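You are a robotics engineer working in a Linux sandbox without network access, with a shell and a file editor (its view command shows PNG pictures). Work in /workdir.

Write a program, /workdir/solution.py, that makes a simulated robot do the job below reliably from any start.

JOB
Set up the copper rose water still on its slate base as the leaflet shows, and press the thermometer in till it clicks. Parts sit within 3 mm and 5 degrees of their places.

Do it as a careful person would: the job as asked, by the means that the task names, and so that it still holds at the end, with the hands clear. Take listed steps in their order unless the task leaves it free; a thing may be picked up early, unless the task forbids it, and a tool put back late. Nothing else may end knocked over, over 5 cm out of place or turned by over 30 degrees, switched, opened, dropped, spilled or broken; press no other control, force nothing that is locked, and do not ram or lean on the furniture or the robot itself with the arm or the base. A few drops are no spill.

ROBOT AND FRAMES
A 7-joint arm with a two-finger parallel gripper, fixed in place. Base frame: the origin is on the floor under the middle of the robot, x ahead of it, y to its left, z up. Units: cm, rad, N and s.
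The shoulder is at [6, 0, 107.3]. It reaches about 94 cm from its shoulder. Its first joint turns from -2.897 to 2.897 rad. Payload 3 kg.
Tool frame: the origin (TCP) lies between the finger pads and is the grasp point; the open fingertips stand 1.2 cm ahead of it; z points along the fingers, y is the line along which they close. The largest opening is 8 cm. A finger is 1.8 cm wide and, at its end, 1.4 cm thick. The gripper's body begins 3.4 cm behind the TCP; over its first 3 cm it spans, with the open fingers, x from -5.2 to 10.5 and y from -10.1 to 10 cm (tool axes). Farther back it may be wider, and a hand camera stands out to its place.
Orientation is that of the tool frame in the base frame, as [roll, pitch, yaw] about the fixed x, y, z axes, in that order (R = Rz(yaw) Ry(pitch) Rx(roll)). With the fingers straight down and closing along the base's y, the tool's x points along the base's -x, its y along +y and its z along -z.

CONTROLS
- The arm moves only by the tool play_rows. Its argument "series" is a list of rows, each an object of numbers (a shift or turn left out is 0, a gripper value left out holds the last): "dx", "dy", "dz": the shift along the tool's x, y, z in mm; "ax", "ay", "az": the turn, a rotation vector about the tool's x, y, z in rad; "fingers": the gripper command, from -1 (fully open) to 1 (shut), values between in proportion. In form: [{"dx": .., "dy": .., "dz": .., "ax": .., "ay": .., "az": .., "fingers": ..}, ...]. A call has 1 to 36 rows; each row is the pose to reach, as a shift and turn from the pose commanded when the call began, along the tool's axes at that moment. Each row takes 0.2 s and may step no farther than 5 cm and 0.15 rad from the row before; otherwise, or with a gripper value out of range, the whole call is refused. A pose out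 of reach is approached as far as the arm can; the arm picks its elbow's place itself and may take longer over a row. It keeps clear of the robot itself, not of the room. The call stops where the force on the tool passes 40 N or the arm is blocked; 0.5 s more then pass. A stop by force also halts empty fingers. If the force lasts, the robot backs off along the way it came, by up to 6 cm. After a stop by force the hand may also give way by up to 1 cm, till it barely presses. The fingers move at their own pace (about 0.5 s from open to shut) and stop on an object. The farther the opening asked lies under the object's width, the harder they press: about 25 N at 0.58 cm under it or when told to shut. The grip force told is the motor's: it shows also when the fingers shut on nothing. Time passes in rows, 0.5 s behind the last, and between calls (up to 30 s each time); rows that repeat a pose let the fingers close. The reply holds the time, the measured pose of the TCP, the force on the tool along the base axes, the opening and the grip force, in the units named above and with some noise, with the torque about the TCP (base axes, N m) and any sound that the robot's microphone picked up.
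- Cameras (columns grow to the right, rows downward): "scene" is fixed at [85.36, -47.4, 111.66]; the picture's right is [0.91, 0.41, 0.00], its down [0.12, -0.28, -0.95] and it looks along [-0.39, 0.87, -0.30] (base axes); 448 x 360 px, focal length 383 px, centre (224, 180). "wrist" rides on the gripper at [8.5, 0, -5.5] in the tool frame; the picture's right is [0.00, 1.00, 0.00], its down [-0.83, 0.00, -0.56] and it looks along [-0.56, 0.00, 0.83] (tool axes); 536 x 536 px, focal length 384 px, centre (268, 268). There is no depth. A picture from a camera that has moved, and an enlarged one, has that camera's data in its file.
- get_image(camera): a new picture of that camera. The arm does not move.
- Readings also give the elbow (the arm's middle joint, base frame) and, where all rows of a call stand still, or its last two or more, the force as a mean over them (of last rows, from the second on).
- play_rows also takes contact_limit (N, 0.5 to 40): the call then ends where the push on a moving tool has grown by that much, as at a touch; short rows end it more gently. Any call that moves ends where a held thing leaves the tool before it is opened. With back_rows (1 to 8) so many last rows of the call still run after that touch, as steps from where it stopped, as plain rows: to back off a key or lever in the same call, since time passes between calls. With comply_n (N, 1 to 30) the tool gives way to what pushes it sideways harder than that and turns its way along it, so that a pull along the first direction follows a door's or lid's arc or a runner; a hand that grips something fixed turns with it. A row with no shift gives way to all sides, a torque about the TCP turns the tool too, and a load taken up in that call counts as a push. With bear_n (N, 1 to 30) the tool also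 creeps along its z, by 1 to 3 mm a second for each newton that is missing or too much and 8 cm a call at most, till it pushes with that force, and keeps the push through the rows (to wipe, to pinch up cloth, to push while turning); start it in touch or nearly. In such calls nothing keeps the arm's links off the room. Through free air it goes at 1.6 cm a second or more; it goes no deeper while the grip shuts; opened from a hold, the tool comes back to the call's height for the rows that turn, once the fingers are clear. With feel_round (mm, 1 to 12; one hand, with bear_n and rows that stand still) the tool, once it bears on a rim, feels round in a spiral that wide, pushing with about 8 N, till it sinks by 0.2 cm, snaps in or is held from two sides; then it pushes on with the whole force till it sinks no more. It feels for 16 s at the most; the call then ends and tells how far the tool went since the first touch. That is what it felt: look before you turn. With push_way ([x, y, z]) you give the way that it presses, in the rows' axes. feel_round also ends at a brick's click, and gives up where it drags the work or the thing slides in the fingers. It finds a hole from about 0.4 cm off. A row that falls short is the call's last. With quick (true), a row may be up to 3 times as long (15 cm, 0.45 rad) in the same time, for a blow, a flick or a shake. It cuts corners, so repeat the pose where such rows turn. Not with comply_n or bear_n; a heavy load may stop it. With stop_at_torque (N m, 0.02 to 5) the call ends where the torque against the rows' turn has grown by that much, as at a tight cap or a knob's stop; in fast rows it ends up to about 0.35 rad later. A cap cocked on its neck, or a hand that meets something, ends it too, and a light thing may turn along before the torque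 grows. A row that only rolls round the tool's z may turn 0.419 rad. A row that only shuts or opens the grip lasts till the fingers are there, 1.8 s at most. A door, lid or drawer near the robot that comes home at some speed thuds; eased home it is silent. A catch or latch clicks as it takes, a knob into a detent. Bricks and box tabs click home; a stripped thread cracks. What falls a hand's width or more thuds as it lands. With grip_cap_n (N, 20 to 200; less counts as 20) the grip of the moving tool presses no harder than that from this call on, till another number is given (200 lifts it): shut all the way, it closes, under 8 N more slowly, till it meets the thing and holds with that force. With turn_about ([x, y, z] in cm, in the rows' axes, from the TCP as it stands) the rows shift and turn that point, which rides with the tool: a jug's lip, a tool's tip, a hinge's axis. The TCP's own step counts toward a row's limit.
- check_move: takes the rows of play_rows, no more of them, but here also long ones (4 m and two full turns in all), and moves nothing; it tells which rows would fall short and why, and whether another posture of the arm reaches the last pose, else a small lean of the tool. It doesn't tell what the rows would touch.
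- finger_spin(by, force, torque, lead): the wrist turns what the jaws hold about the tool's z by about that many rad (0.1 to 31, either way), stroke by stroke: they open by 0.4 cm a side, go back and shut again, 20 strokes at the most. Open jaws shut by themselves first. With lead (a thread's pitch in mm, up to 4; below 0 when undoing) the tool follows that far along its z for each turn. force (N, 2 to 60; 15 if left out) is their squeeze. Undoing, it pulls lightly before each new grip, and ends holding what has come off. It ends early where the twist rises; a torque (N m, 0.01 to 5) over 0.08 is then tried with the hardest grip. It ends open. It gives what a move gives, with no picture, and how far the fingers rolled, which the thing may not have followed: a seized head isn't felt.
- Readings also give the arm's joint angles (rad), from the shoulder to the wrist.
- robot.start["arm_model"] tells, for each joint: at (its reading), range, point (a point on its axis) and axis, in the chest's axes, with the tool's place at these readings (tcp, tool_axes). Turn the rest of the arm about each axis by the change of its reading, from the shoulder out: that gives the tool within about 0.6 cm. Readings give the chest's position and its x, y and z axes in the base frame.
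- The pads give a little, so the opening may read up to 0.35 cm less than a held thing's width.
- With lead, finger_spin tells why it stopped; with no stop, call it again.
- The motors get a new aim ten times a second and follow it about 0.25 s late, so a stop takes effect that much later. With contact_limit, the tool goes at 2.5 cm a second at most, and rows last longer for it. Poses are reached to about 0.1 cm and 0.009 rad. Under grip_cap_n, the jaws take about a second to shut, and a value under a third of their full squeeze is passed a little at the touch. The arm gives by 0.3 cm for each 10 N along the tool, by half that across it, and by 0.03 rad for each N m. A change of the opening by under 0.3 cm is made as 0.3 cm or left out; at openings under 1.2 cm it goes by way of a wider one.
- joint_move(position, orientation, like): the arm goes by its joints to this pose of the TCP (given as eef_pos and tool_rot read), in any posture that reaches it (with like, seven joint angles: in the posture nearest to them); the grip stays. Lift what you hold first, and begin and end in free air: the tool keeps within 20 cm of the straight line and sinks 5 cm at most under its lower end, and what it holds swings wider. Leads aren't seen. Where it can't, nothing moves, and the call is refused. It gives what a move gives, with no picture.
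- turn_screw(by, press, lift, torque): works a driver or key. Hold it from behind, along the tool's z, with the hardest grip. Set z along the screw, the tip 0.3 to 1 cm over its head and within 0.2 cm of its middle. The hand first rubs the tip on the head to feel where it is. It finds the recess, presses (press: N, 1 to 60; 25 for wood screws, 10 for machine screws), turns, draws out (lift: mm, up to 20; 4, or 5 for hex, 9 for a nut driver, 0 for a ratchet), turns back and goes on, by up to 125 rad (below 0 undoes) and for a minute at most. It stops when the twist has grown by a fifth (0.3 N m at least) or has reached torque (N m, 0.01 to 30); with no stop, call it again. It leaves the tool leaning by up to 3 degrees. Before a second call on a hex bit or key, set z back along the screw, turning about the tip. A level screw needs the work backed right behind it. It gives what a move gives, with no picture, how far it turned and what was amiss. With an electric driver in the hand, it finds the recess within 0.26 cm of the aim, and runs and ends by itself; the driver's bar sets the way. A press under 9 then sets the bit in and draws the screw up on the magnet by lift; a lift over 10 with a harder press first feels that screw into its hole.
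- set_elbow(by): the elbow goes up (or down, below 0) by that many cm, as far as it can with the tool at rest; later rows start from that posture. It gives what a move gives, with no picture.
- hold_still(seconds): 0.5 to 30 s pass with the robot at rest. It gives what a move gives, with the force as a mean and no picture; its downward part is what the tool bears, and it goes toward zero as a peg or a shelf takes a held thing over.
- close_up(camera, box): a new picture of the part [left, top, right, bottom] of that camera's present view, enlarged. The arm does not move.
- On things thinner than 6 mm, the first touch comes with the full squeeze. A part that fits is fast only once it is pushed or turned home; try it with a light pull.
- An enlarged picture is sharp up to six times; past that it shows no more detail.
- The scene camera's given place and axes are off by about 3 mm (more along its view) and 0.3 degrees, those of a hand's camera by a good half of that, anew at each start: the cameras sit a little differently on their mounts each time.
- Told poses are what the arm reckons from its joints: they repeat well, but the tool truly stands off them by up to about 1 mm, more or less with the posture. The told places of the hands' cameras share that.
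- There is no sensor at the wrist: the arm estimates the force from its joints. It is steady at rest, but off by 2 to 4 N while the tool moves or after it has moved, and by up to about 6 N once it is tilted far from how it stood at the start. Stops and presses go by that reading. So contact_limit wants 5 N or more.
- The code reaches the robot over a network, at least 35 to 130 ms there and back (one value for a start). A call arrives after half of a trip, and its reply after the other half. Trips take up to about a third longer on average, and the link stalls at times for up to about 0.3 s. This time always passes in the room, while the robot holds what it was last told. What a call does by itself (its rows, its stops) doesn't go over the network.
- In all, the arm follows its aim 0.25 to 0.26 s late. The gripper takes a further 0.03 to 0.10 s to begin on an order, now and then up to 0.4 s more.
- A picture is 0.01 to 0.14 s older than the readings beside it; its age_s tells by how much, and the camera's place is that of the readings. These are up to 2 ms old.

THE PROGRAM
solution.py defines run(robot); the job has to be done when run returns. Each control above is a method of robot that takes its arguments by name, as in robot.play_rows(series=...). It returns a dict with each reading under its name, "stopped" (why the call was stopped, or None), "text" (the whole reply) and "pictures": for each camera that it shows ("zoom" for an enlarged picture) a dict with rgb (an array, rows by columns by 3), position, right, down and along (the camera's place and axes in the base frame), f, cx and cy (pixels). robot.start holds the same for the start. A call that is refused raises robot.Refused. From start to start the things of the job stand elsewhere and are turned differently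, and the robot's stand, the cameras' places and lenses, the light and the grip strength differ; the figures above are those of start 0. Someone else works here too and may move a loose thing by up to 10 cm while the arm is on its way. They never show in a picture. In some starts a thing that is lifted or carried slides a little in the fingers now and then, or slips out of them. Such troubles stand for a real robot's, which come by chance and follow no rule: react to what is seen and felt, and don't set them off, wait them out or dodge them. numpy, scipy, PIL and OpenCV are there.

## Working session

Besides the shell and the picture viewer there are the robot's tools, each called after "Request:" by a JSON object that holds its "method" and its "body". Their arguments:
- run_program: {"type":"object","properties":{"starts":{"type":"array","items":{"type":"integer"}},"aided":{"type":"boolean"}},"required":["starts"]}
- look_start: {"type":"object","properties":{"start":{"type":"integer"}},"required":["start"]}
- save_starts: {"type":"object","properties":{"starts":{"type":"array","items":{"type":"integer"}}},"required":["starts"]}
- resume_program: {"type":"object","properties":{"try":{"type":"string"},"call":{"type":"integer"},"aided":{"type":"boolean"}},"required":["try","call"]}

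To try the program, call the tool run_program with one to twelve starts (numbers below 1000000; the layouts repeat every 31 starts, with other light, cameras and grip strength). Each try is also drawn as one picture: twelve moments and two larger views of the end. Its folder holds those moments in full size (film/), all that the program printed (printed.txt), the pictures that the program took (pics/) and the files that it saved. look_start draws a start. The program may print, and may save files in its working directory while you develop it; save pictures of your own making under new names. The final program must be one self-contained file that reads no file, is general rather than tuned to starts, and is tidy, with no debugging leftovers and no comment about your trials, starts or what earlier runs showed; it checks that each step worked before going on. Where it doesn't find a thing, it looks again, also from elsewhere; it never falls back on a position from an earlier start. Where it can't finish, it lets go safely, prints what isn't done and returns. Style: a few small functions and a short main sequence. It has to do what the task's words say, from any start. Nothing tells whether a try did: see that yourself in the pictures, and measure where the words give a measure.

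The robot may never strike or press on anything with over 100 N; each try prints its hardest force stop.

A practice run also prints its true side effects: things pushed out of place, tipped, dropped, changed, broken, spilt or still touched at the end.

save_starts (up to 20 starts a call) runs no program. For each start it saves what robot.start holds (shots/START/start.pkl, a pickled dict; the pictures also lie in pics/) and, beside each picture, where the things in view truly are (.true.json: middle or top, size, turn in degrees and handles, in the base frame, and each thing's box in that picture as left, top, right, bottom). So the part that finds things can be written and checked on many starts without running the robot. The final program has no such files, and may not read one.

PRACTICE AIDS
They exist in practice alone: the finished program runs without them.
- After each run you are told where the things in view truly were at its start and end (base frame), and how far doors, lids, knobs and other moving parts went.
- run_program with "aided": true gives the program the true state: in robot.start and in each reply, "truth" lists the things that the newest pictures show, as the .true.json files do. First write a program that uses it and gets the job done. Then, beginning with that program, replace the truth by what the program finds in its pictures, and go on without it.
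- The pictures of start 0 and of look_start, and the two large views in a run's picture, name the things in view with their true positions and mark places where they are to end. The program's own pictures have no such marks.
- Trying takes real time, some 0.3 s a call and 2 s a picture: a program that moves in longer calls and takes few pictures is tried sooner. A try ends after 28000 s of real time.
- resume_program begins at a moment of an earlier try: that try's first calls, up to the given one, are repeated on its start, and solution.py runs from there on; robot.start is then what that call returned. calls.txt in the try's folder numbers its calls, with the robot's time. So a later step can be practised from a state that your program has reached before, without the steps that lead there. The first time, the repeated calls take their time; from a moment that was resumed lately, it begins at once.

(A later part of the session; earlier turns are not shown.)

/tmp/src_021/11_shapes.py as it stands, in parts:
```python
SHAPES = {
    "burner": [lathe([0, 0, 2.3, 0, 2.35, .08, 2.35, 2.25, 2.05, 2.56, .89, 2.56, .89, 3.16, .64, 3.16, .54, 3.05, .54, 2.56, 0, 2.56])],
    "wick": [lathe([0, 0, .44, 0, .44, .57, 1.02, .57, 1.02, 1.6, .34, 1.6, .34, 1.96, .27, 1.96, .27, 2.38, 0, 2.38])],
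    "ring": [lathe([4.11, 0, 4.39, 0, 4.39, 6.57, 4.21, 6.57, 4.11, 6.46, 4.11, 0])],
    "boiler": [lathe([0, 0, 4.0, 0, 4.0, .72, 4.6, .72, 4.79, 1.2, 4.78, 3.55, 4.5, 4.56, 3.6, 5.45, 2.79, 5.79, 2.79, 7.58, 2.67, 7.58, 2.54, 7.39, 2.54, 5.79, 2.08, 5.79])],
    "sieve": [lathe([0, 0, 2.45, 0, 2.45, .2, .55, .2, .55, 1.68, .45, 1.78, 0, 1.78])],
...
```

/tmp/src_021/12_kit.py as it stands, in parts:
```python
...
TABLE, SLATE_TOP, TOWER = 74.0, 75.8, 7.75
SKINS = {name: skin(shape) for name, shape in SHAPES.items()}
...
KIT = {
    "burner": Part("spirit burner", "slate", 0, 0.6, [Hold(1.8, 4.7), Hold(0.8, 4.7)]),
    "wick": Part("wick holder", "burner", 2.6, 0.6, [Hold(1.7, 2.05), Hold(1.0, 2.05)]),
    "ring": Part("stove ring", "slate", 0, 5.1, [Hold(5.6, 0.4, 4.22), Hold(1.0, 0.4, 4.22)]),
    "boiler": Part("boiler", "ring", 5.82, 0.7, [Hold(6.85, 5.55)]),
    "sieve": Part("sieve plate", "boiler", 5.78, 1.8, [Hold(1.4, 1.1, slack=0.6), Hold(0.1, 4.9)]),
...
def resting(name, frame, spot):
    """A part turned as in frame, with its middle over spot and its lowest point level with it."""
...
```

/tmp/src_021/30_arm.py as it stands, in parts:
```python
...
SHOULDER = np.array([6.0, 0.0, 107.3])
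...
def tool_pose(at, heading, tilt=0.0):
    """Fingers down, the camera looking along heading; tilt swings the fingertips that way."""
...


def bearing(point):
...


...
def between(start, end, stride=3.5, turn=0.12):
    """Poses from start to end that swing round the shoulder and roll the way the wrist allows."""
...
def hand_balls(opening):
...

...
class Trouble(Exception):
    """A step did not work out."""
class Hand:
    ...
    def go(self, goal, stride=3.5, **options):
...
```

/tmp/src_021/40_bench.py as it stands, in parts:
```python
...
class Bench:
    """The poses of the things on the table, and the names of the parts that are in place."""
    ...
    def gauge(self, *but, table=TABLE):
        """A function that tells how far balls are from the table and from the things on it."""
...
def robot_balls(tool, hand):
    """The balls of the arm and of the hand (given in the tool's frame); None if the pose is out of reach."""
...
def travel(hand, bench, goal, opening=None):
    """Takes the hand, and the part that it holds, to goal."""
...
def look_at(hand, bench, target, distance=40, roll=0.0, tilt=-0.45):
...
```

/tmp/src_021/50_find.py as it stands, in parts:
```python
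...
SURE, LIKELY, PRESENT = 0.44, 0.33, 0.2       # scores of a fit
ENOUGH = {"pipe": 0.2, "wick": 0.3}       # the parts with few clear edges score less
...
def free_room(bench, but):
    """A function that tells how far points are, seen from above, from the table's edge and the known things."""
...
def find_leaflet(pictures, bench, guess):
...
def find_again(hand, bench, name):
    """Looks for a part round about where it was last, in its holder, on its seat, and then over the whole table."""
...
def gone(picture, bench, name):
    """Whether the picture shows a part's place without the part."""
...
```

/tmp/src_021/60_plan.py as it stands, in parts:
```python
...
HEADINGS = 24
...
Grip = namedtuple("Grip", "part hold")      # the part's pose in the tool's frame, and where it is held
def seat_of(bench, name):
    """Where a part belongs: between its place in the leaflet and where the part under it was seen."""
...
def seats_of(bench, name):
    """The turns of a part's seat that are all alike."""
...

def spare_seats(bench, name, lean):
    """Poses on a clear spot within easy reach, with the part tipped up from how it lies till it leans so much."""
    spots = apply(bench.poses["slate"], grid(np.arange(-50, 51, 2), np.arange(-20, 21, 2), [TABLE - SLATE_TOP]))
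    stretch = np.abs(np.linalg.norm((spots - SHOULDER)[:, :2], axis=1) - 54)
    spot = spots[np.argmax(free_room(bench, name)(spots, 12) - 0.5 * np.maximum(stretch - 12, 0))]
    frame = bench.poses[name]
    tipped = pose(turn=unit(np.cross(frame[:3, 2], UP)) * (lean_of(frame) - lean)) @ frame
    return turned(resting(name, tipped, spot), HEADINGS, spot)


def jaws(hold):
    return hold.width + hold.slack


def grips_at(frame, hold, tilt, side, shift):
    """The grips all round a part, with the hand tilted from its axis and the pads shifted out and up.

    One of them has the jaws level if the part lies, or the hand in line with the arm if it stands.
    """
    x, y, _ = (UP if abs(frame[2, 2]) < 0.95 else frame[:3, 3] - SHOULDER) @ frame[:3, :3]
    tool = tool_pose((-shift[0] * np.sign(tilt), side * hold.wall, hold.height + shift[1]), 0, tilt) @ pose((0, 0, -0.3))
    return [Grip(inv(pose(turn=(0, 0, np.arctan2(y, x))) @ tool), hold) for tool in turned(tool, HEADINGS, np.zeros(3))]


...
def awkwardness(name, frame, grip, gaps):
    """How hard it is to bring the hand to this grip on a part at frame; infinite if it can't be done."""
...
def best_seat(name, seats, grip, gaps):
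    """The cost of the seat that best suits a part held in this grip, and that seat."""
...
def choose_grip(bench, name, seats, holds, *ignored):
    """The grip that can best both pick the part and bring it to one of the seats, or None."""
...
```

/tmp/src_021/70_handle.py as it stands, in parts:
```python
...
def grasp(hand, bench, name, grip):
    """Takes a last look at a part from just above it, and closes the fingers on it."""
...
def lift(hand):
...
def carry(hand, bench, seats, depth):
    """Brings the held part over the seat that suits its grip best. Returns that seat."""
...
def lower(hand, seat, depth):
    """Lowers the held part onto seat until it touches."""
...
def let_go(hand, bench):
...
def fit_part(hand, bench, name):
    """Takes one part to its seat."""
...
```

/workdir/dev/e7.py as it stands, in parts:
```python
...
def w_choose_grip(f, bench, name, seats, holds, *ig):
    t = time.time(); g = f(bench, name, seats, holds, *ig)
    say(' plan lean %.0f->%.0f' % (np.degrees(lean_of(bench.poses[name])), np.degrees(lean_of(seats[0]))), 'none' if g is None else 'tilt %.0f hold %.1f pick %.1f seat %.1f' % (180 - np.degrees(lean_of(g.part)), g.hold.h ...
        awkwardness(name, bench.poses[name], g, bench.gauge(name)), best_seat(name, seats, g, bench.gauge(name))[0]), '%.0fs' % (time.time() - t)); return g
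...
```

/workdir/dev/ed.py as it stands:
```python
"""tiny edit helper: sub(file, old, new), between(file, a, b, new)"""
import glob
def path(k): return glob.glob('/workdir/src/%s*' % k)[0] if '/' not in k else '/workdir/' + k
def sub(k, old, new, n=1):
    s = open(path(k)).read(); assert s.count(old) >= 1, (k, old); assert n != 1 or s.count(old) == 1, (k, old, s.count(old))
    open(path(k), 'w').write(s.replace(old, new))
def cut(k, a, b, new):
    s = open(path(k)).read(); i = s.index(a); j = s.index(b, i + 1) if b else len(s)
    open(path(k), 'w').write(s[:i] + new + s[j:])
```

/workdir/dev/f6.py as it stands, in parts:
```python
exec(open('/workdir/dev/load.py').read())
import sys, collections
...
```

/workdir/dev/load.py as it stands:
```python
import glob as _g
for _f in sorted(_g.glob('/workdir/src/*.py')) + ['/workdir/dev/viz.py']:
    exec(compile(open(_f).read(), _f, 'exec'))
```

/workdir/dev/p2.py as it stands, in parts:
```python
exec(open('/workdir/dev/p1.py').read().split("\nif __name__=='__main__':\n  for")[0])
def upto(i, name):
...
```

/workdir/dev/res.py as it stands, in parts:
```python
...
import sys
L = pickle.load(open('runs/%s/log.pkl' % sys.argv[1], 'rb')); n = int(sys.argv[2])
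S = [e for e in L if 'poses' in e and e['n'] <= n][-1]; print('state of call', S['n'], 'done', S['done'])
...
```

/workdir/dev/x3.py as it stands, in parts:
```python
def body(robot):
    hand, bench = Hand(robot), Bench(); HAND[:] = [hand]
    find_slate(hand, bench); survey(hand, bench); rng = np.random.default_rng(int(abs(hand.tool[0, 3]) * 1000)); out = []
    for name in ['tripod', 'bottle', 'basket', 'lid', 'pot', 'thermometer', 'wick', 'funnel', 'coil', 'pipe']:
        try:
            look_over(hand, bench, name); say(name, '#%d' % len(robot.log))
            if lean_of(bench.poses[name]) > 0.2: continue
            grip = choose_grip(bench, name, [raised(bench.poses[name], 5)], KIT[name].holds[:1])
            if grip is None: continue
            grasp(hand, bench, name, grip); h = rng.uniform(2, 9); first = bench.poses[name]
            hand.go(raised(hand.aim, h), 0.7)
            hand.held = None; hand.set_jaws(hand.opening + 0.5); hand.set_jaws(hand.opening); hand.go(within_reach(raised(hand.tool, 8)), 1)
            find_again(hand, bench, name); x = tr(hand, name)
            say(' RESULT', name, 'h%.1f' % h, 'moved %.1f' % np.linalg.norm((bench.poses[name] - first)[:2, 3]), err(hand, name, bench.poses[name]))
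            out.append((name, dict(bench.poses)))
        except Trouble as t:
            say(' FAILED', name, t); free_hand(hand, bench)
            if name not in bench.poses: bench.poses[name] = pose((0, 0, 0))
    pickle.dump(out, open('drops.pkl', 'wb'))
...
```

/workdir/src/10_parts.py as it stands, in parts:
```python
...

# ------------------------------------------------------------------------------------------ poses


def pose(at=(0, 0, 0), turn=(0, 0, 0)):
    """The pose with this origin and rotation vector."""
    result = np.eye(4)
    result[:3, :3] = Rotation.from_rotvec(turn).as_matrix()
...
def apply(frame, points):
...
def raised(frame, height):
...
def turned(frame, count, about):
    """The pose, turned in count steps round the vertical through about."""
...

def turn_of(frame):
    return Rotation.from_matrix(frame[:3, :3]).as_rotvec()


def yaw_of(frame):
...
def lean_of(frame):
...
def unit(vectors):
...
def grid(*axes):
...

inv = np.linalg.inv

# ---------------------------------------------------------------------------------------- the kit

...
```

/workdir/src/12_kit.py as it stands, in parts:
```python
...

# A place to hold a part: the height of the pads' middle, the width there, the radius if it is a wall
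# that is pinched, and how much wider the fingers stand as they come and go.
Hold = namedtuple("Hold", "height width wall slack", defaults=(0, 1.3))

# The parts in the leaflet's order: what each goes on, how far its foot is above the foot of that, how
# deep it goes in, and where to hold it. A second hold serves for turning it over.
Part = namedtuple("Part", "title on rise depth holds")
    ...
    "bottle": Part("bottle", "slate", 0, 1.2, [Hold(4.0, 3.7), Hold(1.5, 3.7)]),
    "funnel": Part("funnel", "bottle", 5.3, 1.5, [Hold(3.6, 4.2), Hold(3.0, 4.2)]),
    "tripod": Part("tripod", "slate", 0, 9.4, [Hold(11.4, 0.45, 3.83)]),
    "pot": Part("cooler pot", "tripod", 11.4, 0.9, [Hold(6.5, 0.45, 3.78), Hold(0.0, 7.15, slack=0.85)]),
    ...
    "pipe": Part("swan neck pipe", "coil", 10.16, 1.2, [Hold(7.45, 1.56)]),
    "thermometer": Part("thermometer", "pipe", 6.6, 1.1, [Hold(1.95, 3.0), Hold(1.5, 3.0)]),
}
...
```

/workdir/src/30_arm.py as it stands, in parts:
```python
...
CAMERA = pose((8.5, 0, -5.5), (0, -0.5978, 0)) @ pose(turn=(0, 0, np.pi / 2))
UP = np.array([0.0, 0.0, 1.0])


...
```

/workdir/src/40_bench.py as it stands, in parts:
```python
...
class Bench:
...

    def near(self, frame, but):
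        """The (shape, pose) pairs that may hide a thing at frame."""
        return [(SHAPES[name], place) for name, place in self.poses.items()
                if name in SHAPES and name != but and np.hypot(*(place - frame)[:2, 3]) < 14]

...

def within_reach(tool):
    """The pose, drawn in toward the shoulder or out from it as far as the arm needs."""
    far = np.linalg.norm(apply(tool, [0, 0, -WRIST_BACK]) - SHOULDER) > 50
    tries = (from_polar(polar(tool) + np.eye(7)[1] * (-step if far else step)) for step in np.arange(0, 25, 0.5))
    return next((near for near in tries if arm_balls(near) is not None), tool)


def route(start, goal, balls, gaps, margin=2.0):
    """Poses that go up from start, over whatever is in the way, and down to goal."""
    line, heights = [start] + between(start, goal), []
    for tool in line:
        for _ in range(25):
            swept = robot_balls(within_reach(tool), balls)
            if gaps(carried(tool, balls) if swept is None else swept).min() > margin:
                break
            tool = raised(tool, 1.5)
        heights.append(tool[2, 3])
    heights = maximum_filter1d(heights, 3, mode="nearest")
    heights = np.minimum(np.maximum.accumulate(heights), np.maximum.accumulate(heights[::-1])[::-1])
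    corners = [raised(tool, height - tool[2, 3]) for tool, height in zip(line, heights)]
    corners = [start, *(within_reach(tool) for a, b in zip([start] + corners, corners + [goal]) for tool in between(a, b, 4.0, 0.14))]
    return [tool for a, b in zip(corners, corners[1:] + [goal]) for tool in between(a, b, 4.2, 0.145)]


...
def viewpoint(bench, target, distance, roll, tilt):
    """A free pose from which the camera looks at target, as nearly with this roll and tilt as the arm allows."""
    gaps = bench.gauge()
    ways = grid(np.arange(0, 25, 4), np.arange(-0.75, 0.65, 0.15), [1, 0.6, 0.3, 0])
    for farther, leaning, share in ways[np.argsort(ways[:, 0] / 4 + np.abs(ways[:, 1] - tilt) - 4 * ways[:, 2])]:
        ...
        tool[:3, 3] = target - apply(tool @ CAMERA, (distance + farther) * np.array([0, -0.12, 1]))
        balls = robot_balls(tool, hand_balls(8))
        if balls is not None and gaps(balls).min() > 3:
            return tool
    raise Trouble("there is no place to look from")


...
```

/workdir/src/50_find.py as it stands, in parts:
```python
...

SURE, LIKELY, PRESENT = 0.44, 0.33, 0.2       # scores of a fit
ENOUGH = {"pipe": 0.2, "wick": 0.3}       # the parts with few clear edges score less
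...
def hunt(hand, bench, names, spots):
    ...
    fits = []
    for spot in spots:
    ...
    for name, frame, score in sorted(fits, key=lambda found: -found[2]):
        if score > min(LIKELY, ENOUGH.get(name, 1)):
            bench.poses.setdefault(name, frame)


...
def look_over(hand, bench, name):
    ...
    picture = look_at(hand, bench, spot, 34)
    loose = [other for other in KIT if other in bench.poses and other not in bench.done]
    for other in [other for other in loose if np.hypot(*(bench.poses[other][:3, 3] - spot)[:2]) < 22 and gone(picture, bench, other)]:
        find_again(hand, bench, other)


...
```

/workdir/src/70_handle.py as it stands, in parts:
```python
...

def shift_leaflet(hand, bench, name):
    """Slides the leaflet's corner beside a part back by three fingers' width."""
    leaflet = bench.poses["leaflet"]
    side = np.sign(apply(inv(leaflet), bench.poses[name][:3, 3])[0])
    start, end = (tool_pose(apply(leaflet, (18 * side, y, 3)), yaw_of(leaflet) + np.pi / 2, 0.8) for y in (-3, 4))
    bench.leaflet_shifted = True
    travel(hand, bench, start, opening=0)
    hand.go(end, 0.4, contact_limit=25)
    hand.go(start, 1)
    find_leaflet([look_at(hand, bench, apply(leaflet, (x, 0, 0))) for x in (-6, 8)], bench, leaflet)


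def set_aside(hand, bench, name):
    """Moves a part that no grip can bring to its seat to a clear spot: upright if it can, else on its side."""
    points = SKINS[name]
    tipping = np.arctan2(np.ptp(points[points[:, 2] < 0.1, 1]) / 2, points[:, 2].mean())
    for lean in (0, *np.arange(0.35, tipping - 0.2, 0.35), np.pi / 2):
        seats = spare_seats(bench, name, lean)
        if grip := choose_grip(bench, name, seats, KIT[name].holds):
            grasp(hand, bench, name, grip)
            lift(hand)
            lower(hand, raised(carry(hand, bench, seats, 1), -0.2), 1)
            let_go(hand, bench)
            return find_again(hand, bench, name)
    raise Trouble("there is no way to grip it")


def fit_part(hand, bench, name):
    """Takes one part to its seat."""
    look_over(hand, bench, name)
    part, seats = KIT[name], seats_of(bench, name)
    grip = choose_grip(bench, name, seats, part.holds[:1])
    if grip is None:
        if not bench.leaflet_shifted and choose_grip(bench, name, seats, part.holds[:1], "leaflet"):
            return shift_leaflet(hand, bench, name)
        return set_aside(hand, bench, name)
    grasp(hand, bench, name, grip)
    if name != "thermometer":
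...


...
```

View /workdir/runs/022_start7/film.png

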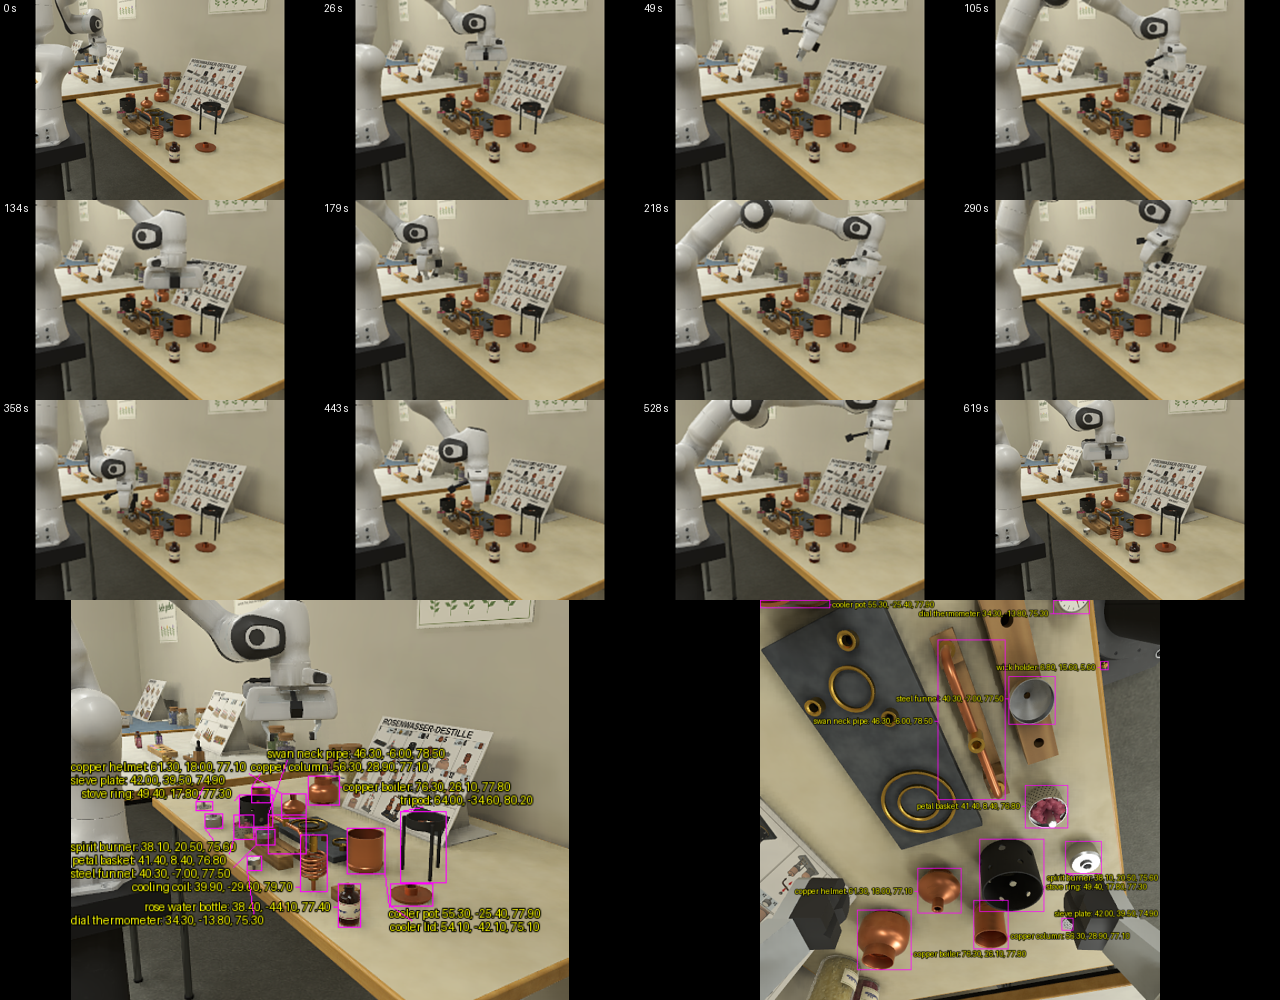

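```bash
cd /workdir && grep -A14 "^pipe" runs/022_start7/note.txt | cut -c1-120; grep -A14 "^coil" runs/022_start13/note.txt | cut -c1-120;  grep -A24 "^tripod" runs/022_start9/note.txt | cut -c1-120; grep -A8 "^thermo" runs/022_start16/note.txt | cut -c1-120; for s in 0 10 13 16 23 4 9; do grep -E "HUNT.* (pipe|coil) " runs/022_start$s/note.txt | sort -k8 | cut -c1-100 | head -8; done
```

```text
tripod #36
 plan lean 0->0 tilt 0 hold 11.4 pick 0.0 seat 0.0 0s
 see#38 0.72 d[-0.03  0.    0.01] e[-0.04 -0.05  0.07] t0/0.0
 HUNT#56 tripod [ 41.8 -61.9  74. ] -0.01 e[-9.38 -5.48  2.  ] t87/179.6 20s
 HUNT#62 tripod [ 47.2 -59.2  74. ] -0.01 e[-4.37 -3.57  1.97] t87/0.7 15s
 HUNT#68 tripod [ 50.2 -56.6  74. ] -0.06 e[-0.99 -0.17  1.98] t87/179.9 19s
 HUNT#74 tripod [ 53.2 -53.9  74. ] 0.32 e[ 0.38 -0.32 -0.6 ] t87/86.8 19s
 HUNT#80 tripod [ 56.2 -51.3  74. ] 0.02 e[4.66 4.44 1.97] t87/179.6 10s
 HUNT#86 tripod [ 44.4 -43.   75.8] 0.04 e[-4.21  8.57  2.65] t87/78.1 23s
 SURVEY#86 ['tripod']
 HUNT#108 tripod [ 51.1 -56.7  74. ] -0.07 e[ 2.   -5.99  1.98] t87/179.8 12s
 HUNT#114 tripod [ 54.3 -54.3  74. ] 0.29 e[ 0.04 -0.03 -0.72] t87/85.2 8s
 HUNT#120 tripod [ 50.9 -48.4  74. ] 0.11 e[ 0.2   0.42 -1.06] t87/83.5 48s
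 HUNT#126 tripod [ 47.9 -59.2  74. ] 0.01 e[-0.39 -2.02 -0.73] t87/82.3 20s
 HUNT#162 tripod [ 52.1 -56.   74. ] 0.01 e[-1.59 -1.42 -0.8 ] t87/82.3 13s
 HUNT#168 tripod [ 49.  -58.5  74. ] 0.04 e[ 2.3  -8.13  1.95] t87/0.6 15s
 HUNT#174 tripod [ 55.3 -53.6  74. ] 0.05 e[ 1.87  1.47 -0.73] t87/82.6 15s
 HUNT#180 tripod [ 51.4 -47.6  74. ] -0.00 e[3.05 6.39 1.97] t87/0.2 20s
 FAILED tripod it is nowhere to be seen
 TROUBLE#180 it is nowhere to be seen
bottle #184
 plan lean 0->0 tilt 0 hold 4.0 pick 0.2 seat 0.1 0s
 see#186 0.62 d[-0.    0.09  0.07] e[0.01 0.06 0.04] t0/0.1
 HUNT#203 bottle [ 32.5 -37.4  74. ] 0.58 e[ 0.04 -0.03 -0.06] t0/0.1 3s
 RESULT bottle h5.1 moved 0.0 e[ 0.04 -0.03 -0.06] t0/0.1
thermometer #363
 plan lean 0->0 tilt 10 hold 1.9 pick 1.7 seat 0.1 0s
 see#365 0.76 d[ 0.09  0.11 -0.03] e[ 0.02 -0.    0.01] t0/0.2
 FAILED thermometer the fingers met something
 TROUBLE#367 the fingers met something
wick #371
 plan lean 0->0 tilt 10 hold 1.7 pick 3.9 seat 0.0 0s
 see#373 0.55 d[ 0.03  0.09 -0.01] e[-0.   -0.03 -0.13] t0/0.8
 HUNT#391 wick [35.3 -6.5 76.4] 0.54 e[ 0.   -0.02 -0.19] t0/1.0 1s
 HUNT#314 coil [45.4 25.7 74.6] 0.55 e[-0.    0.03 -0.08] t0/0.1 3s
 HUNT#335 pipe [44.1 35.6 74.6] 0.54 e[ 0.01  0.02 -0.1 ] t0/0.1 6s
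 HUNT#343 pipe [37.  35.7 74.6] 0.46 e[-0.02  0.06 -0.09] t0/0.2 17s
 HUNT#320 coil [49.6 14.1 74. ] 0.58 e[ 0.05  0.04 -0.07] t0/0.1 4s
 HUNT#324 pipe [33.4 39.1 74.6] 0.50 e[-0.02  0.01 -0.08] t0/0.1 7s
 HUNT#459 coil [ 41.6 -42.6  74. ] 0.56 e[-0.04 -0.01 -0.11] t0/0.1 3s
 HUNT#481 pipe [ 41.3 -11.   74.6] 0.53 e[-0.02 -0.08 -0.1 ] t0/0.2 6s
 HUNT#280 pipe [37.  28.5 74.6] 0.55 e[ 0.05 -0.03 -0.11] t0/0.2 8s
 HUNT#259 coil [17.9 36.2 74. ] 0.57 e[ 0.07 -0.   -0.06] t0/0.0 12s
 HUNT#268 pipe [25.9 46.3 74.6] 0.53 e[-0.07 -0.04 -0.13] t0/0.4 9s
 HUNT#242 coil [57.1 35.9 74. ] 0.57 e[-0.11 -0.02 -0.08] t0/0.1 8s
 HUNT#482 coil [ 66.8 -42.   74. ] 0.57 e[-0.1   0.01 -0.07] t0/0.0 3s
 HUNT#503 pipe [ 42.6 -29.9  74.6] 0.53 e[ 0.05  0.03 -0.09] t0/0.1 6s
```

```bash
cd /workdir && tail -32 runs/022_start7/note.txt | cut -c1-120; grep -B16 "FAILED coil" runs/022_start13/note.txt | cut -c1-120; python3 dev/calls.py runs/022_start16 365 368 0
```

```text
 HUNT#116 tripod [ 60.7 -33.6  74. ] 0.66 e[-0.02 -0.12  0.04] t0/0.1 13s
pot #116
 plan lean 0->0 tilt 0 hold 6.5 pick 0.0 seat 0.0 0s
 see#118 0.55 d[-0.02  0.02 -0.04] e[ 0.01 -0.1  -0.06] t0/0.2
 HUNT#135 pot [ 54.7 -26.   74. ] 0.61 e[ 0.02 -0.08 -0.03] t0/0.2 2s
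 RESULT pot h6.8 moved 0.8 e[ 0.02 -0.08 -0.03] t0/0.2
thermometer #137
 plan lean 0->0 tilt 0 hold 1.9 pick 0.0 seat 0.0 0s
 see#139 0.73 d[ 0.02 -0.01 -0.03] e[ 0.05 -0.09  0.01] t0/0.3
 HUNT#158 thermometer [ 34.3 -13.9  74. ] 0.58 e[ 0.01 -0.13 -0.09] t0/2.7 2s
 RESULT thermometer h8.1 moved 0.1 e[ 0.01 -0.13 -0.09] t0/2.7
wick #160
 plan lean 0->0 tilt 0 hold 1.7 pick 3.5 seat 0.1 0s
 see#162 0.56 d[-0.03 -0.01 -0.04] e[ 0.02 -0.08 -0.15] t0/1.3
 HUNT#179 wick [40.3 -1.5 76.4] 0.56 e[-0.01 -0.05  0.03] t0/2.1 4s
 RESULT wick h6.0 moved 1.0 e[-0.01 -0.05  0.03] t0/2.1
funnel #181
 plan lean 0->0 tilt 0 hold 3.6 pick 0.4 seat 0.0 0s
 see#183 0.76 d[-0.05 -0.01 -0.01] e[ 0.01 -0.09  0.03] t0/0.2
 HUNT#200 funnel [40.3 -7.  75.5] 0.62 e[-0.01 -0.13 -0.03] t0/0.6 4s
 RESULT funnel h6.5 moved 0.0 e[-0.01 -0.13 -0.03] t0/0.6
coil #202
 plan lean 0->0 tilt 0 hold 10.2 pick 0.0 seat 0.0 0s
 see#204 0.56 d[-0.1  -0.01 -0.04] e[ 0.   -0.13 -0.06] t0/0.5
 HUNT#221 coil [ 39.9 -29.7  74. ] 0.57 e[-0.01 -0.11 -0.07] t0/0.1 8s
 RESULT coil h5.7 moved 0.0 e[-0.01 -0.11 -0.07] t0/0.1
 HUNT#234 wick [40.3 -1.5 76.4] 0.19 e[ 34.18 -20.19  71.67] t90/139.7 8s
 HUNT#240 wick [40.5 -2.5 74. ] 0.21 e[ 33.5  -17.31  70.03] t90/176.6 9s
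 SURVEY#240 ['wick']
 HUNT#294 wick [48.5 -4.6 74. ] 0.12 e[ 44.65 -19.84  69.59] t90/1.4 11s
 FAILED pipe it is nowhere to be seen
 TROUBLE#294 it is nowhere to be seen
 HUNT#166 wick [25.9 38.1 76.4] 0.55 e[-0.    0.06 -0.18] t0/2.9 1s
 RESULT wick h5.7 moved 0.2 e[-0.    0.06 -0.18] t0/2.9
funnel #169
 plan lean 0->0 tilt 0 hold 3.6 pick 0.0 seat 0.0 0s
 see#171 0.73 d[-0.03  0.02 -0.04] e[-0.01  0.    0.01] t0/0.1
 HUNT#193 funnel [20.9 46.1 74. ] 0.46 e[-0.08 -0.03 -0.07] t61/60.8 2s
 RESULT funnel h5.5 moved 0.6 e[-0.08 -0.03 -0.07] t61/60.8
 HUNT#205 thermometer [45.  18.5 74. ] 0.03 e[-2.82 -2.41 -0.14] t90/1.0 2s
 HUNT#211 thermometer [51.7 21.4 74. ] 0.28 e[-0.01 -0.01 -0.03] t90/90.5 8s
 HUNT#219 thermometer [52.1 15.4 75.9] 0.17 e[ 0.94 -5.95  1.58] t90/51.4 10s
 SURVEY#219 ['thermometer']
 HUNT#242 thermometer [51.4 21.4 74. ] 0.28 e[ 0.01 -0.03 -0.03] t90/90.0 10s
 HUNT#248 thermometer [35.1 40.5 74. ] 0.10 e[-14.78  22.08  -0.17] t90/1.3 18s
 HUNT#255 thermometer [21.4 58.9 74. ] 0.17 e[-29.21  35.54  -0.57] t90/175.7 14s
 HUNT#293 thermometer [51.2 21.6 74. ] 0.27 e[-0.   -0.03 -0.02] t90/89.6 16s
 HUNT#299 thermometer [35.3 40.3 74. ] 0.05 e[-14.65  21.97  -0.16] t90/1.5 14s
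 FAILED coil it is nowhere to be seen
365 close_up see thermometer
366 play_rows 4  [ 40.06 -24.82  78.71] pol [42.14 -0.52  0.   -0.17] q [-0.6  0.3 -0.1  2.6 -0.8  0.   1.2] F [-0.  1.  2.] w 4.36 
     
367 play_rows 6 {'contact_limit': 6} [ 40.08 -24.82  76.6 ] pol [42.16 -0.52  0.   -0.18] q [-0.5  0.4 -0.3  2.6 -0.9 -0.   1.3] F [0. 1. 1.] w 4.36 stopped in row 6: the force on the tool changed by as much as was asked; the commanded pose now lies on the row's line, as far along as the tool got
     
368 play_rows 1  [ 40.08 -24.81  76.6 ] pol [42.15 -0.52  0.   -0.18] q [-0.5  0.4 -0.3  2.6 -0.9 -0.   1.3] F [-0.  1.  1.] w 4.96 
     
```

```bash
cd /workdir && python3 - <<'E'
import sys; sys.path.insert(0,'dev')
from ed import *
sub('12', '''# A place to hold a part: the height of the pads' middle, the width there, the radius if it is a wall
# that is pinched, and how much wider the fingers stand as they come and go.
Hold = namedtuple("Hold", "height width wall slack", defaults=(0, 1.3))
''', '''# A place to hold a part: the height of the pads' middle, the width there, the radius if it is a wall
# that is pinched, how much wider the fingers stand as they come and go, and the axis of what is held.
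Hold = namedtuple("Hold", "height width wall slack axis", defaults=(0, 1.3, pose()))
''')
sub('12', "and where to hold it. A second hold serves for turning it over.", "and where to hold it. Further holds serve for turning it over.")
sub('12', "[Hold(3.6, 4.2), Hold(3.0, 4.2)]", "[Hold(3.6, 4.2), Hold(3.0, 4.2), Hold(0.5, 0.9)]")
sub('12', "[Hold(1.95, 3.0), Hold(1.5, 3.0)]", "[Hold(1.95, 3.0), Hold(1.5, 3.0), Hold(0.1, 0.64)]")
sub('12', "[Hold(11.4, 0.45, 3.83)]", '[Hold(11.4, 0.45, 3.83), *(Hold(8.5, 0.78, axis=leg.frame) for leg in SHAPES["tripod"][1:])]')
cut('60', 'def spare_seats(', 'def jaws(', '''def spare_seats(bench, name):
    """Sets of poses on a clear spot, the best first: upright, leaning so that the part rights itself, lying."""
    spots = apply(bench.poses["slate"], grid(np.arange(-50, 51, 2), np.arange(-20, 21, 2), [TABLE - SLATE_TOP]))
    stretch = np.abs(np.linalg.norm((spots - SHOULDER)[:, :2], axis=1) - 54)
    spot = spots[np.argmax(free_room(bench, name)(spots, 12) - 0.5 * np.maximum(stretch - 12, 0))]
    frame, points = bench.poses[name], SKINS[name]
    tipping = np.arctan2(np.ptp(points[points[:, 2] < 0.1, 1]) / 2, points[:, 2].mean())
    standing = [] if name == "pipe" else [0, *np.arange(0.35, tipping - 0.2, 0.35)]
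    *sets, lying = (turned(resting(name, tipped(frame, lean), spot), HEADINGS, spot) for lean in (*standing, np.pi / 2))
    outward = unit((spot - SHOULDER) * [1, 1, 0])       # a lying part is easiest to take with its top half turned away
    return sets + [[seat for seat in lying if 0.4 < seat[:3, 2] @ outward < 0.85]] * bool(lean_of(frame) > 0.3)


''')
sub('10', '''def turn_of(''', '''def tipped(frame, lean):
    """The pose, tipped up from how it lies till it leans so much."""
    return pose(turn=unit(np.cross(frame[:3, 2], UP)) * (lean_of(frame) - lean)) @ frame


def turn_of(''')
sub('30', "UP = np.array([0.0, 0.0, 1.0])\n", "")
sub('10', '''# ------------------------------------------------------------------------------------------ poses

''', '''# ------------------------------------------------------------------------------------------ poses

UP = np.array([0.0, 0.0, 1.0])
inv = np.linalg.inv

''')
sub('10', '''inv = np.linalg.inv

# ---------------------------------------------------------------------------------------- the kit''', '''# ---------------------------------------------------------------------------------------- the kit''')
sub('60', '''    x, y, _ = (UP if abs(frame[2, 2]) < 0.95 else frame[:3, 3] - SHOULDER) @ frame[:3, :3]
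''', '''    x, y, _ = (UP if abs(frame[2, 2]) < 0.95 else frame[:3, 3] - SHOULDER) @ frame[:3, :3]
''')
sub('60', "return [Grip(inv(pose(turn=(0, 0, np.arctan2(y, x))) @ tool), hold) for", "return [Grip(inv(hold.axis @ pose(turn=(0, 0, np.arctan2(y, x))) @ tool), hold) for")
sub('40', '''    return [tool for a, b in zip(corners, corners[1:] + [goal]) for tool in between(a, b, 4.2, 0.145)]
''', '''    return [tool for a, b in zip(corners, corners[1:] + [goal]) for tool in between(a, b, 1.4 if b[2, 3] < a[2, 3] - 1 else 4.2, 0.145)]
''')
sub('40', '"""Poses that go up from start, over whatever is in the way, and down to goal."""', '"""Poses that go up from start, over whatever is in the way, and slowly down to goal."""')
sub('40', '''def within_reach(''', '''def clearance(tool, opening, gaps):
    balls = robot_balls(tool, hand_balls(opening))
    return -np.inf if balls is None else gaps(balls).min()


def within_reach(''')
sub('40', '''        balls = robot_balls(tool, hand_balls(8))
        if balls is not None and gaps(balls).min() > 3:
''', '''        if clearance(tool, 8, gaps) > 3:
''')
sub('50', '''SURE, LIKELY, PRESENT = 0.44, 0.33, 0.2       # scores of a fit''', '''SURE, LIKELY, POSSIBLE, PRESENT = 0.44, 0.33, 0.24, 0.2       # scores of a fit''')
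sub('50', '''        if score > min(LIKELY, ENOUGH.get(name, 1)):
            bench.poses.setdefault(name, frame)''', '''        if score > POSSIBLE:
            bench.poses.setdefault(name, frame)''')
cut('70', 'def shift_leaflet(', 'def fit_part(', '''def shift_leaflet(hand, bench, name):
    """Slides the leaflet's corner beside a part back by three fingers' width."""
    leaflet, gaps = bench.poses["leaflet"], bench.gauge()
    side = np.sign(apply(inv(leaflet), bench.poses[name][:3, 3])[0])
    starts = [tool_pose(apply(leaflet, (x * side, -3, 3)), yaw_of(leaflet) + np.pi / 2 + turn, tilt)
              for x, turn, tilt in grid([19, 16], np.arange(-0.6, 0.7, 0.15), np.arange(0.4, 1.1, 0.1))]
    push = pose(7 * leaflet[:3, 1])
    start = max(starts, key=lambda tool: min(clearance(tool, 0, gaps), clearance(push @ tool, 0, bench.gauge("leaflet"))))
    travel(hand, bench, start, opening=0)
    hand.go(push @ start, 0.4, contact_limit=25)
    hand.go(start, 1)
    bench.leaflet_shifted = True
    find_leaflet([look_at(hand, bench, apply(leaflet, (x, 0, 0))) for x in (-6, 8)], bench, leaflet)


def set_aside(hand, bench, name, grip, seats):
    grasp(hand, bench, name, grip)
    lift(hand)
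    lower(hand, raised(carry(hand, bench, seats, 1), -0.2), 1)
    let_go(hand, bench)
    find_again(hand, bench, name)


def make_way(hand, bench, name):
    """Where no grip brings a part to its seat, moves that part to a clear spot, or else what stands in the way."""
    loose = [other for other in bench.loose(bench.poses[name][:3, 3], 18) if other != "pipe" or other == name]
    loose += ["leaflet"] * (not bench.leaflet_shifted)
    for k, other in enumerate(loose):
        if move := spare_move(bench, name, *loose[:k + 1]):
            if other == "leaflet":
                return shift_leaflet(hand, bench, name)
            if other == name or (move := spare_move(bench, other)):
                return set_aside(hand, bench, other, *move)
    raise Trouble("there is no way to grip it")


''')
sub('70', '''    if grip is None:
        if not bench.leaflet_shifted and choose_grip(bench, name, seats, part.holds[:1], "leaflet"):
            return shift_leaflet(hand, bench, name)
        return set_aside(hand, bench, name)
''', '''    if grip is None:
        return make_way(hand, bench, name)
''')
open('src/60_plan.py','a').write('''

def spare_move(bench, name, *ignored):
    """A grip and the seats on a clear spot that it can bring the part to, or None."""
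    for seats in spare_seats(bench, name):
        if grip := choose_grip(bench, name, seats, KIT[name].holds, *ignored):
            return grip, seats
''')
sub('40', '''    def near(self''', '''    def loose(self, spot, radius):
        """The parts round spot that are not yet in place, the nearest first."""
        away = {name: np.hypot(*(place[:2, 3] - spot[:2])) for name, place in self.poses.items() if name in KIT and name not in self.done}
        return sorted((name for name in away if away[name] < radius), key=away.get)

    def near(self''')
sub('50', '''    loose = [other for other in KIT if other in bench.poses and other not in bench.done]
    for other in [other for other in loose if np.hypot(*(bench.poses[other][:3, 3] - spot)[:2]) < 22 and gone(picture, bench, other)]:
''', '''    for other in [other for other in bench.loose(spot, 22) if gone(picture, bench, other)]:
''')
E
cat > dev/p3.py <<'E'
"""planner on logged hard cases"""
exec(open('/workdir/dev/load.py').read())
import sys
def cases():
    for d in sorted(glob.glob('runs/022*')):
        for name, poses in pickle.load(open(d + '/drops.pkl', 'rb')):
            if lean_of(poses[name]) > 0.1: yield d[5:], name, poses
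    for d, name in (('021_start26', 'tripod'), ('021_start25', 'basket'), ('021_start2', 'bottle'), ('021_start7', 'bottle'), ('021_start6', 'pot'), ('021_start10', 'wick')):
        L = pickle.load(open('runs/%s/log.pkl' % d, 'rb'))
        e = [e for e in L if 'done' in e and list(KIT).index(name) == len(e['done']) and (name == 'basket' or lean_of(e['poses'][name]) > 0.1)][0]
        yield d, name, e['poses']
def set_aside(hand, b, name, grip, seats):
    c, seat = best_seat(name, seats, grip, b.gauge(name)); out.append('%s->%.0f(h%.1f t%.0f c%.0f)' % (name, np.degrees(lean_of(seat)), grip.hold.height, 180 - np.degrees(lean_of(grip.part)), c + awkwardness(name, b.poses[name], grip, b.gauge(name))))
    if lean_of(seat) < 1.5: seat = resting(name, tipped(seat, 0), np.r_[seat[:2, 3], TABLE])
    b.poses[name] = seat
def shift_leaflet(hand, b, name):
    out.append('leaflet'); b.leaflet_shifted = True; L = b.poses['leaflet']; side = np.sign(apply(inv(L), b.poses[name][:3, 3])[0])
    b.poses['leaflet'] = L @ pose((-side * 15, 0, 0), (0, 0, side * 0.11)) @ pose((side * 15, 0, 0))
def solve(b, name):
    global out; out = []
    for _ in range(5):
        if g := choose_grip(b, name, seats_of(b, name), KIT[name].holds[:1]): return out + ['direct t%.0f' % (180 - np.degrees(lean_of(g.part)))]
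        try: make_way(None, b, name)
        except Trouble: break
    return out + ['FAIL']
if __name__ == '__main__':
  for i, (d, name, poses) in enumerate(cases()):
    if i % 2 != int(sys.argv[1]): continue
    b = Bench(); b.poses = {k: v for k, v in poses.items() if v[2, 3] > 1}; t = time.time()
    for n in KIT:
        if n == name: break
        b.poses[n] = seat_of(b, n); b.done.append(n)
    print(d, name, 'lean %.0f' % np.degrees(lean_of(b.poses[name])), apply(inv(b.poses['slate']), b.poses[name][:3, 3]).round(1), solve(b, name), '%.0fs' % (time.time() - t), flush=True)
E
(OMP_NUM_THREADS=1 timeout 550 python3 dev/p3.py 0 > /tmp/a0 2>&1 &  OMP_NUM_THREADS=1 timeout 550 python3 dev/p3.py 1 > /tmp/a1 2>&1; wait); cat /tmp/a0 /tmp/a1
```

```text
022_start10 wick lean 38 [ -2.7 -13.   -1.6] ['FAIL'] 10s
022_start13 funnel lean 61 [-13.7 -13.9  -1.6] ['direct t30'] 0s
022_start16 funnel lean 61 [-13.6 -14.7  -1.5] ['funnel->90(h3.6 t80 c3)', 'direct t40'] 7s
022_start23 wick lean 38 [-12.  -13.7  -1.7] ['direct t40'] 2s
022_start4 thermometer lean 179 [ 41.5 -17.1   0.8] ['FAIL'] 9s
021_start25 basket lean 0 [-26.2  26.9  -1.8] ['leaflet', 'direct t40'] 4s
021_start7 bottle lean 91 [24.9 -4.5  0.1] ['pot->0(h6.5 t0 c0)', 'bottle->90(h1.5 t70 c4)', 'direct t50'] 16s
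021_start10 wick lean 6 [ -5.4 -12.4  -1.9] ['FAIL'] 10s
022_start10 funnel lean 61 [12.5  7.4 -1.5] ['leaflet', 'direct t50'] 17s
022_start16 tripod lean 83 [28.  32.1  0.8] ['tripod->90(h8.5 t80 c2)', 'direct t30'] 4s
022_start23 bottle lean 90 [ 24.2 -22.1  -0.1] ['direct t40'] 0s
022_start23 funnel lean 61 [ 0.5 12.3 -1.6] ['direct t30'] 1s
021_start26 tripod lean 83 [17.9 11.7  0.8] ['tripod->0(h8.5 t60 c2)', 'direct t0'] 4s
021_start2 bottle lean 90 [11.2 -7.8 -0. ] ['bottle->90(h4.0 t80 c8)', 'direct t40'] 3s
021_start6 pot lean 90 [24.6 16.5  2.1] ['FAIL'] 18s
```

```bash
cd /workdir && python3 - <<'E'
import sys; sys.path.insert(0,'dev')
from ed import *
sub('12', "[Hold(3.6, 4.2), Hold(3.0, 4.2), Hold(0.5, 0.9)]", "[Hold(3.6, 4.2), Hold(3.0, 4.2), Hold(2.5, 4.2)]")
sub('12', "[Hold(1.95, 3.0), Hold(1.5, 3.0), Hold(0.1, 0.64)]", "[Hold(1.95, 3.0), Hold(1.5, 3.0), Hold(1.1, 3.0)]")
E
cat > /tmp/t.py <<'E'
exec(open('/workdir/dev/p3.py').read().split("\nif __name__")[0])
for d, name, poses in cases():
    b = Bench(); b.poses = {k: v for k, v in poses.items() if v[2, 3] > 1}
    for n in KIT:
        if n == name: break
        b.poses[n] = seat_of(b, n); b.done.append(n)
    if name == 'thermometer': print(solve(b, name))
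    if name == 'basket' or d == '022_start10' and name == 'funnel':
        leaflet, gaps = b.poses["leaflet"], b.gauge(); g2 = b.gauge('leaflet')
        side = np.sign(apply(inv(leaflet), b.poses[name][:3, 3])[0]); push = pose(7 * leaflet[:3, 1]); R = []
        print(inv(b.poses['slate']) @ leaflet, apply(inv(leaflet), b.poses[name][:3, 3]))
        for x, turn, tilt in grid([19, 16], np.arange(-0.6, 0.7, 0.15), np.arange(0.4, 1.1, 0.1)):
            tool = tool_pose(apply(leaflet, (x * side, -3, 3)), yaw_of(leaflet) + np.pi / 2 + turn, tilt)
            R.append((min(clearance(tool, 0, gaps), clearance(push @ tool, 0, g2)), x, turn, tilt, clearance(tool, 0, gaps)))
        print(np.array(sorted(R)[::-1][:8]))
E
python3 /tmp/t.py
```

```text
[[ 1.     0.028  0.007 -9.11 ]
 [-0.027  0.999 -0.026 19.034]
 [-0.008  0.025  1.    -1.732]
 [ 0.     0.     0.     1.   ]] [ 21.907 -10.985   0.69 ]
[[ 0.032 19.    -0.6    0.4    0.032]
 [-0.01  19.    -0.6    0.5   -0.01 ]
 [-0.059 16.    -0.3    0.5    0.018]
 [-0.156 16.    -0.45   0.5    0.021]
 [-0.264 16.     0.6    0.4   -0.264]
 [-0.436 19.    -0.45   0.5   -0.436]
 [-0.617 16.    -0.6    0.5    0.006]
 [-0.647 16.    -0.15   0.5   -0.076]]
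['FAIL']
[[ 0.999 -0.046 -0.003  0.005]
 [ 0.046  0.999  0.022 17.238]
 [ 0.002 -0.022  1.    -1.787]
 [ 0.     0.     0.     1.   ]] [-25.717  10.843   0.263]
[[ 0.7   19.    -0.6    0.6    0.823]
 [ 0.385 19.    -0.6    0.5    0.385]
 [ 0.351 19.    -0.6    0.4    0.351]
 [-0.345 19.     0.45   0.5   -0.345]
 [-0.377 19.     0.6    0.4   -0.377]
 [-0.607 19.     0.45   0.4   -0.607]
 [-0.62  19.     0.3    0.5   -0.192]
 [-0.742 19.     0.6    0.5   -0.742]]
```

```bash
cd /workdir && python3 - <<'E'
import sys; sys.path.insert(0,'dev')
from ed import *
sub('60', '''    outward = unit((spot - SHOULDER) * [1, 1, 0])       # a lying part is easiest to take with its top half turned away
    return sets + [[seat for seat in lying if 0.4 < seat[:3, 2] @ outward < 0.85]] * bool(lean_of(frame) > 0.3)
''', '''    handy = pose(turn=(0, 0, bearing(spot) + 1.15))[:3, 0]      # where the top of a lying part best points, for the wrist
    return sets + [[seat for seat in lying if seat[:3, 2] @ handy > 0.8]] * bool(lean_of(frame) > 0.3)
''')
sub('70', "grid([19, 16], np.arange(-0.6, 0.7, 0.15), np.arange(0.4, 1.1, 0.1))", "grid([19, 16], np.arange(-1.2, 1.3, 0.15), np.arange(0.3, 1.1, 0.1))")
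E
sed -i 's/np.arange(-0.6, 0.7, 0.15), np.arange(0.4, 1.1, 0.1)/np.arange(-1.2, 1.3, 0.15), np.arange(0.3, 1.1, 0.1)/' /tmp/t.py; python3 /tmp/t.py > /tmp/a2 &
cd /workdir; OMP_NUM_THREADS=1 timeout 550 python3 dev/p3.py 0 > /tmp/a0 2>&1;  OMP_NUM_THREADS=1 timeout 550 python3 dev/p3.py 1 > /tmp/a1 2>&1; wait; cat /tmp/a2 /tmp/a0 /tmp/a1
```

```text
[[ 1.     0.028  0.007 -9.11 ]
 [-0.027  0.999 -0.026 19.034]
 [-0.008  0.025  1.    -1.732]
 [ 0.     0.     0.     1.   ]] [ 21.907 -10.985   0.69 ]
[[ 0.332 16.     0.6    0.3    0.332]
 [ 0.268 16.     0.75   0.4    0.268]
 [ 0.032 19.    -0.6    0.4    0.032]
 [-0.01  19.    -0.6    0.5   -0.01 ]
 [-0.059 16.    -0.3    0.5    0.018]
 [-0.115 16.     0.75   0.3   -0.115]
 [-0.149 16.     0.9    0.6   -0.149]
 [-0.156 16.    -0.45   0.5    0.021]]
['FAIL']
[[ 0.999 -0.046 -0.003  0.005]
 [ 0.046  0.999  0.022 17.238]
 [ 0.002 -0.022  1.    -1.787]
 [ 0.     0.     0.     1.   ]] [-25.717  10.843   0.263]
[[ 0.7   19.    -0.6    0.6    0.823]
 [ 0.643 19.    -0.75   0.5    1.551]
 [ 0.544 19.    -0.75   0.4    1.554]
 [ 0.5   19.    -0.6    0.3    0.5  ]
 [ 0.487 19.    -0.75   0.3    1.494]
 [ 0.385 19.    -0.6    0.5    0.385]
 [ 0.351 19.    -0.6    0.4    0.351]
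 [ 0.122 19.    -0.9    0.3    1.012]]
022_start10 wick lean 38 [ -2.7 -13.   -1.6] ['FAIL'] 12s
022_start13 funnel lean 61 [-13.7 -13.9  -1.6] ['direct t30'] 0s
022_start16 funnel lean 61 [-13.6 -14.7  -1.5] ['funnel->90(h3.6 t80 c3)', 'direct t40'] 9s
022_start23 wick lean 38 [-12.  -13.7  -1.7] ['direct t40'] 2s
022_start4 thermometer lean 179 [ 41.5 -17.1   0.8] ['FAIL'] 11s
021_start25 basket lean 0 [-26.2  26.9  -1.8] ['leaflet', 'direct t40'] 5s
021_start7 bottle lean 91 [24.9 -4.5  0.1] ['pot->0(h6.5 t0 c0)', 'bottle->90(h1.5 t70 c4)', 'direct t50'] 18s
021_start10 wick lean 6 [ -5.4 -12.4  -1.9] ['FAIL'] 12s
022_start10 funnel lean 61 [12.5  7.4 -1.5] ['tripod->0(h11.4 t0 c0)', 'funnel->90(h2.5 t110 c6)', 'funnel->90(h3.6 t70 c2)', 'direct t60'] 48s
022_start16 tripod lean 83 [28.  32.1  0.8] ['tripod->90(h8.5 t80 c2)', 'direct t30'] 4s
022_start23 bottle lean 90 [ 24.2 -22.1  -0.1] ['direct t40'] 1s
022_start23 funnel lean 61 [ 0.5 12.3 -1.6] ['direct t30'] 1s
021_start26 tripod lean 83 [17.9 11.7  0.8] ['tripod->0(h8.5 t60 c2)', 'direct t0'] 5s
021_start2 bottle lean 90 [11.2 -7.8 -0. ] ['bottle->90(h4.0 t90 c15)', 'direct t40'] 4s
021_start6 pot lean 90 [24.6 16.5  2.1] ['FAIL'] 21s
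```

```bash
cd /workdir && cat > /tmp/t.py <<'E'
exec(open('/workdir/dev/p3.py').read().split("\nif __name__")[0])
for d, name, poses in cases():
    if name != 'thermometer': continue
    b = Bench(); b.poses = {k: v for k, v in poses.items() if v[2, 3] > 1}
    for n in KIT:
        if n == name: break
        b.poses[n] = seat_of(b, n); b.done.append(n)
    F = b.poses[name]; gaps = b.gauge(name); seats = spare_seats(b, name)[-1]; print(len(seats), F, apply(F, SKINS[name])[:, 2].min(), seats[0])
    for hold in KIT[name].holds:
      for tilt in (110, 120, 130, 140, 150, -110, -120, -130, -140, -150):
        G = grips_at(F, hold, np.radians(tilt), 0, (0, 0))
        print(hold.height, tilt, ''.join('p' if awkwardness(name, F, g, gaps) < np.inf else '.' for g in G), ''.join('s' if best_seat(name, seats, g, gaps)[0] < np.inf else '.' for g in G))
E
python3 /tmp/t.py
```

```text
5 [[-1.    -0.002  0.016 67.708]
 [-0.002  1.     0.018 39.727]
 [-0.016  0.018 -1.    76.564]
 [ 0.     0.     0.     1.   ]] 73.85182519392244 [[ -0.327  -0.281  -0.902 -22.479]
 [ -0.685  -0.588   0.431  44.148]
 [ -0.651   0.759  -0.     75.496]
 [  0.      0.      0.      1.   ]]
1.95 110 ........................ ...........s............
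1.95 120 ........................ ...........s............
1.95 130 ........................ ........................
1.95 140 ........................ ........................
1.95 150 ........................ ........................
1.95 -110 ........................ .......................s
1.95 -120 ........................ .......................s
1.95 -130 ........................ .......................s
1.95 -140 ........................ .......................s
1.95 -150 ........................ ........................
1.5 110 ........................ ...........s............
1.5 120 ........................ ...........s............
1.5 130 ........................ ........................
1.5 140 ........................ ........................
1.5 150 ........................ ........................
1.5 -110 ........................ .......................s
1.5 -120 ........................ .......................s
1.5 -130 ........................ .......................s
1.5 -140 ........................ .......................s
1.5 -150 ........................ ........................
1.1 110 ........................ ...........s............
1.1 120 ........................ ...........s............
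1.1 130 .....pp................. ........................
1.1 140 p...pppp.........pppp... ........................
1.1 150 ppppppppp.......ppppppp. ........................
1.1 -110 ........................ .......................s
1.1 -120 ........................ .......................s
1.1 -130 ........................ .......................s
1.1 -140 ........................ .......................s
1.1 -150 ....ppp................. ........................
```

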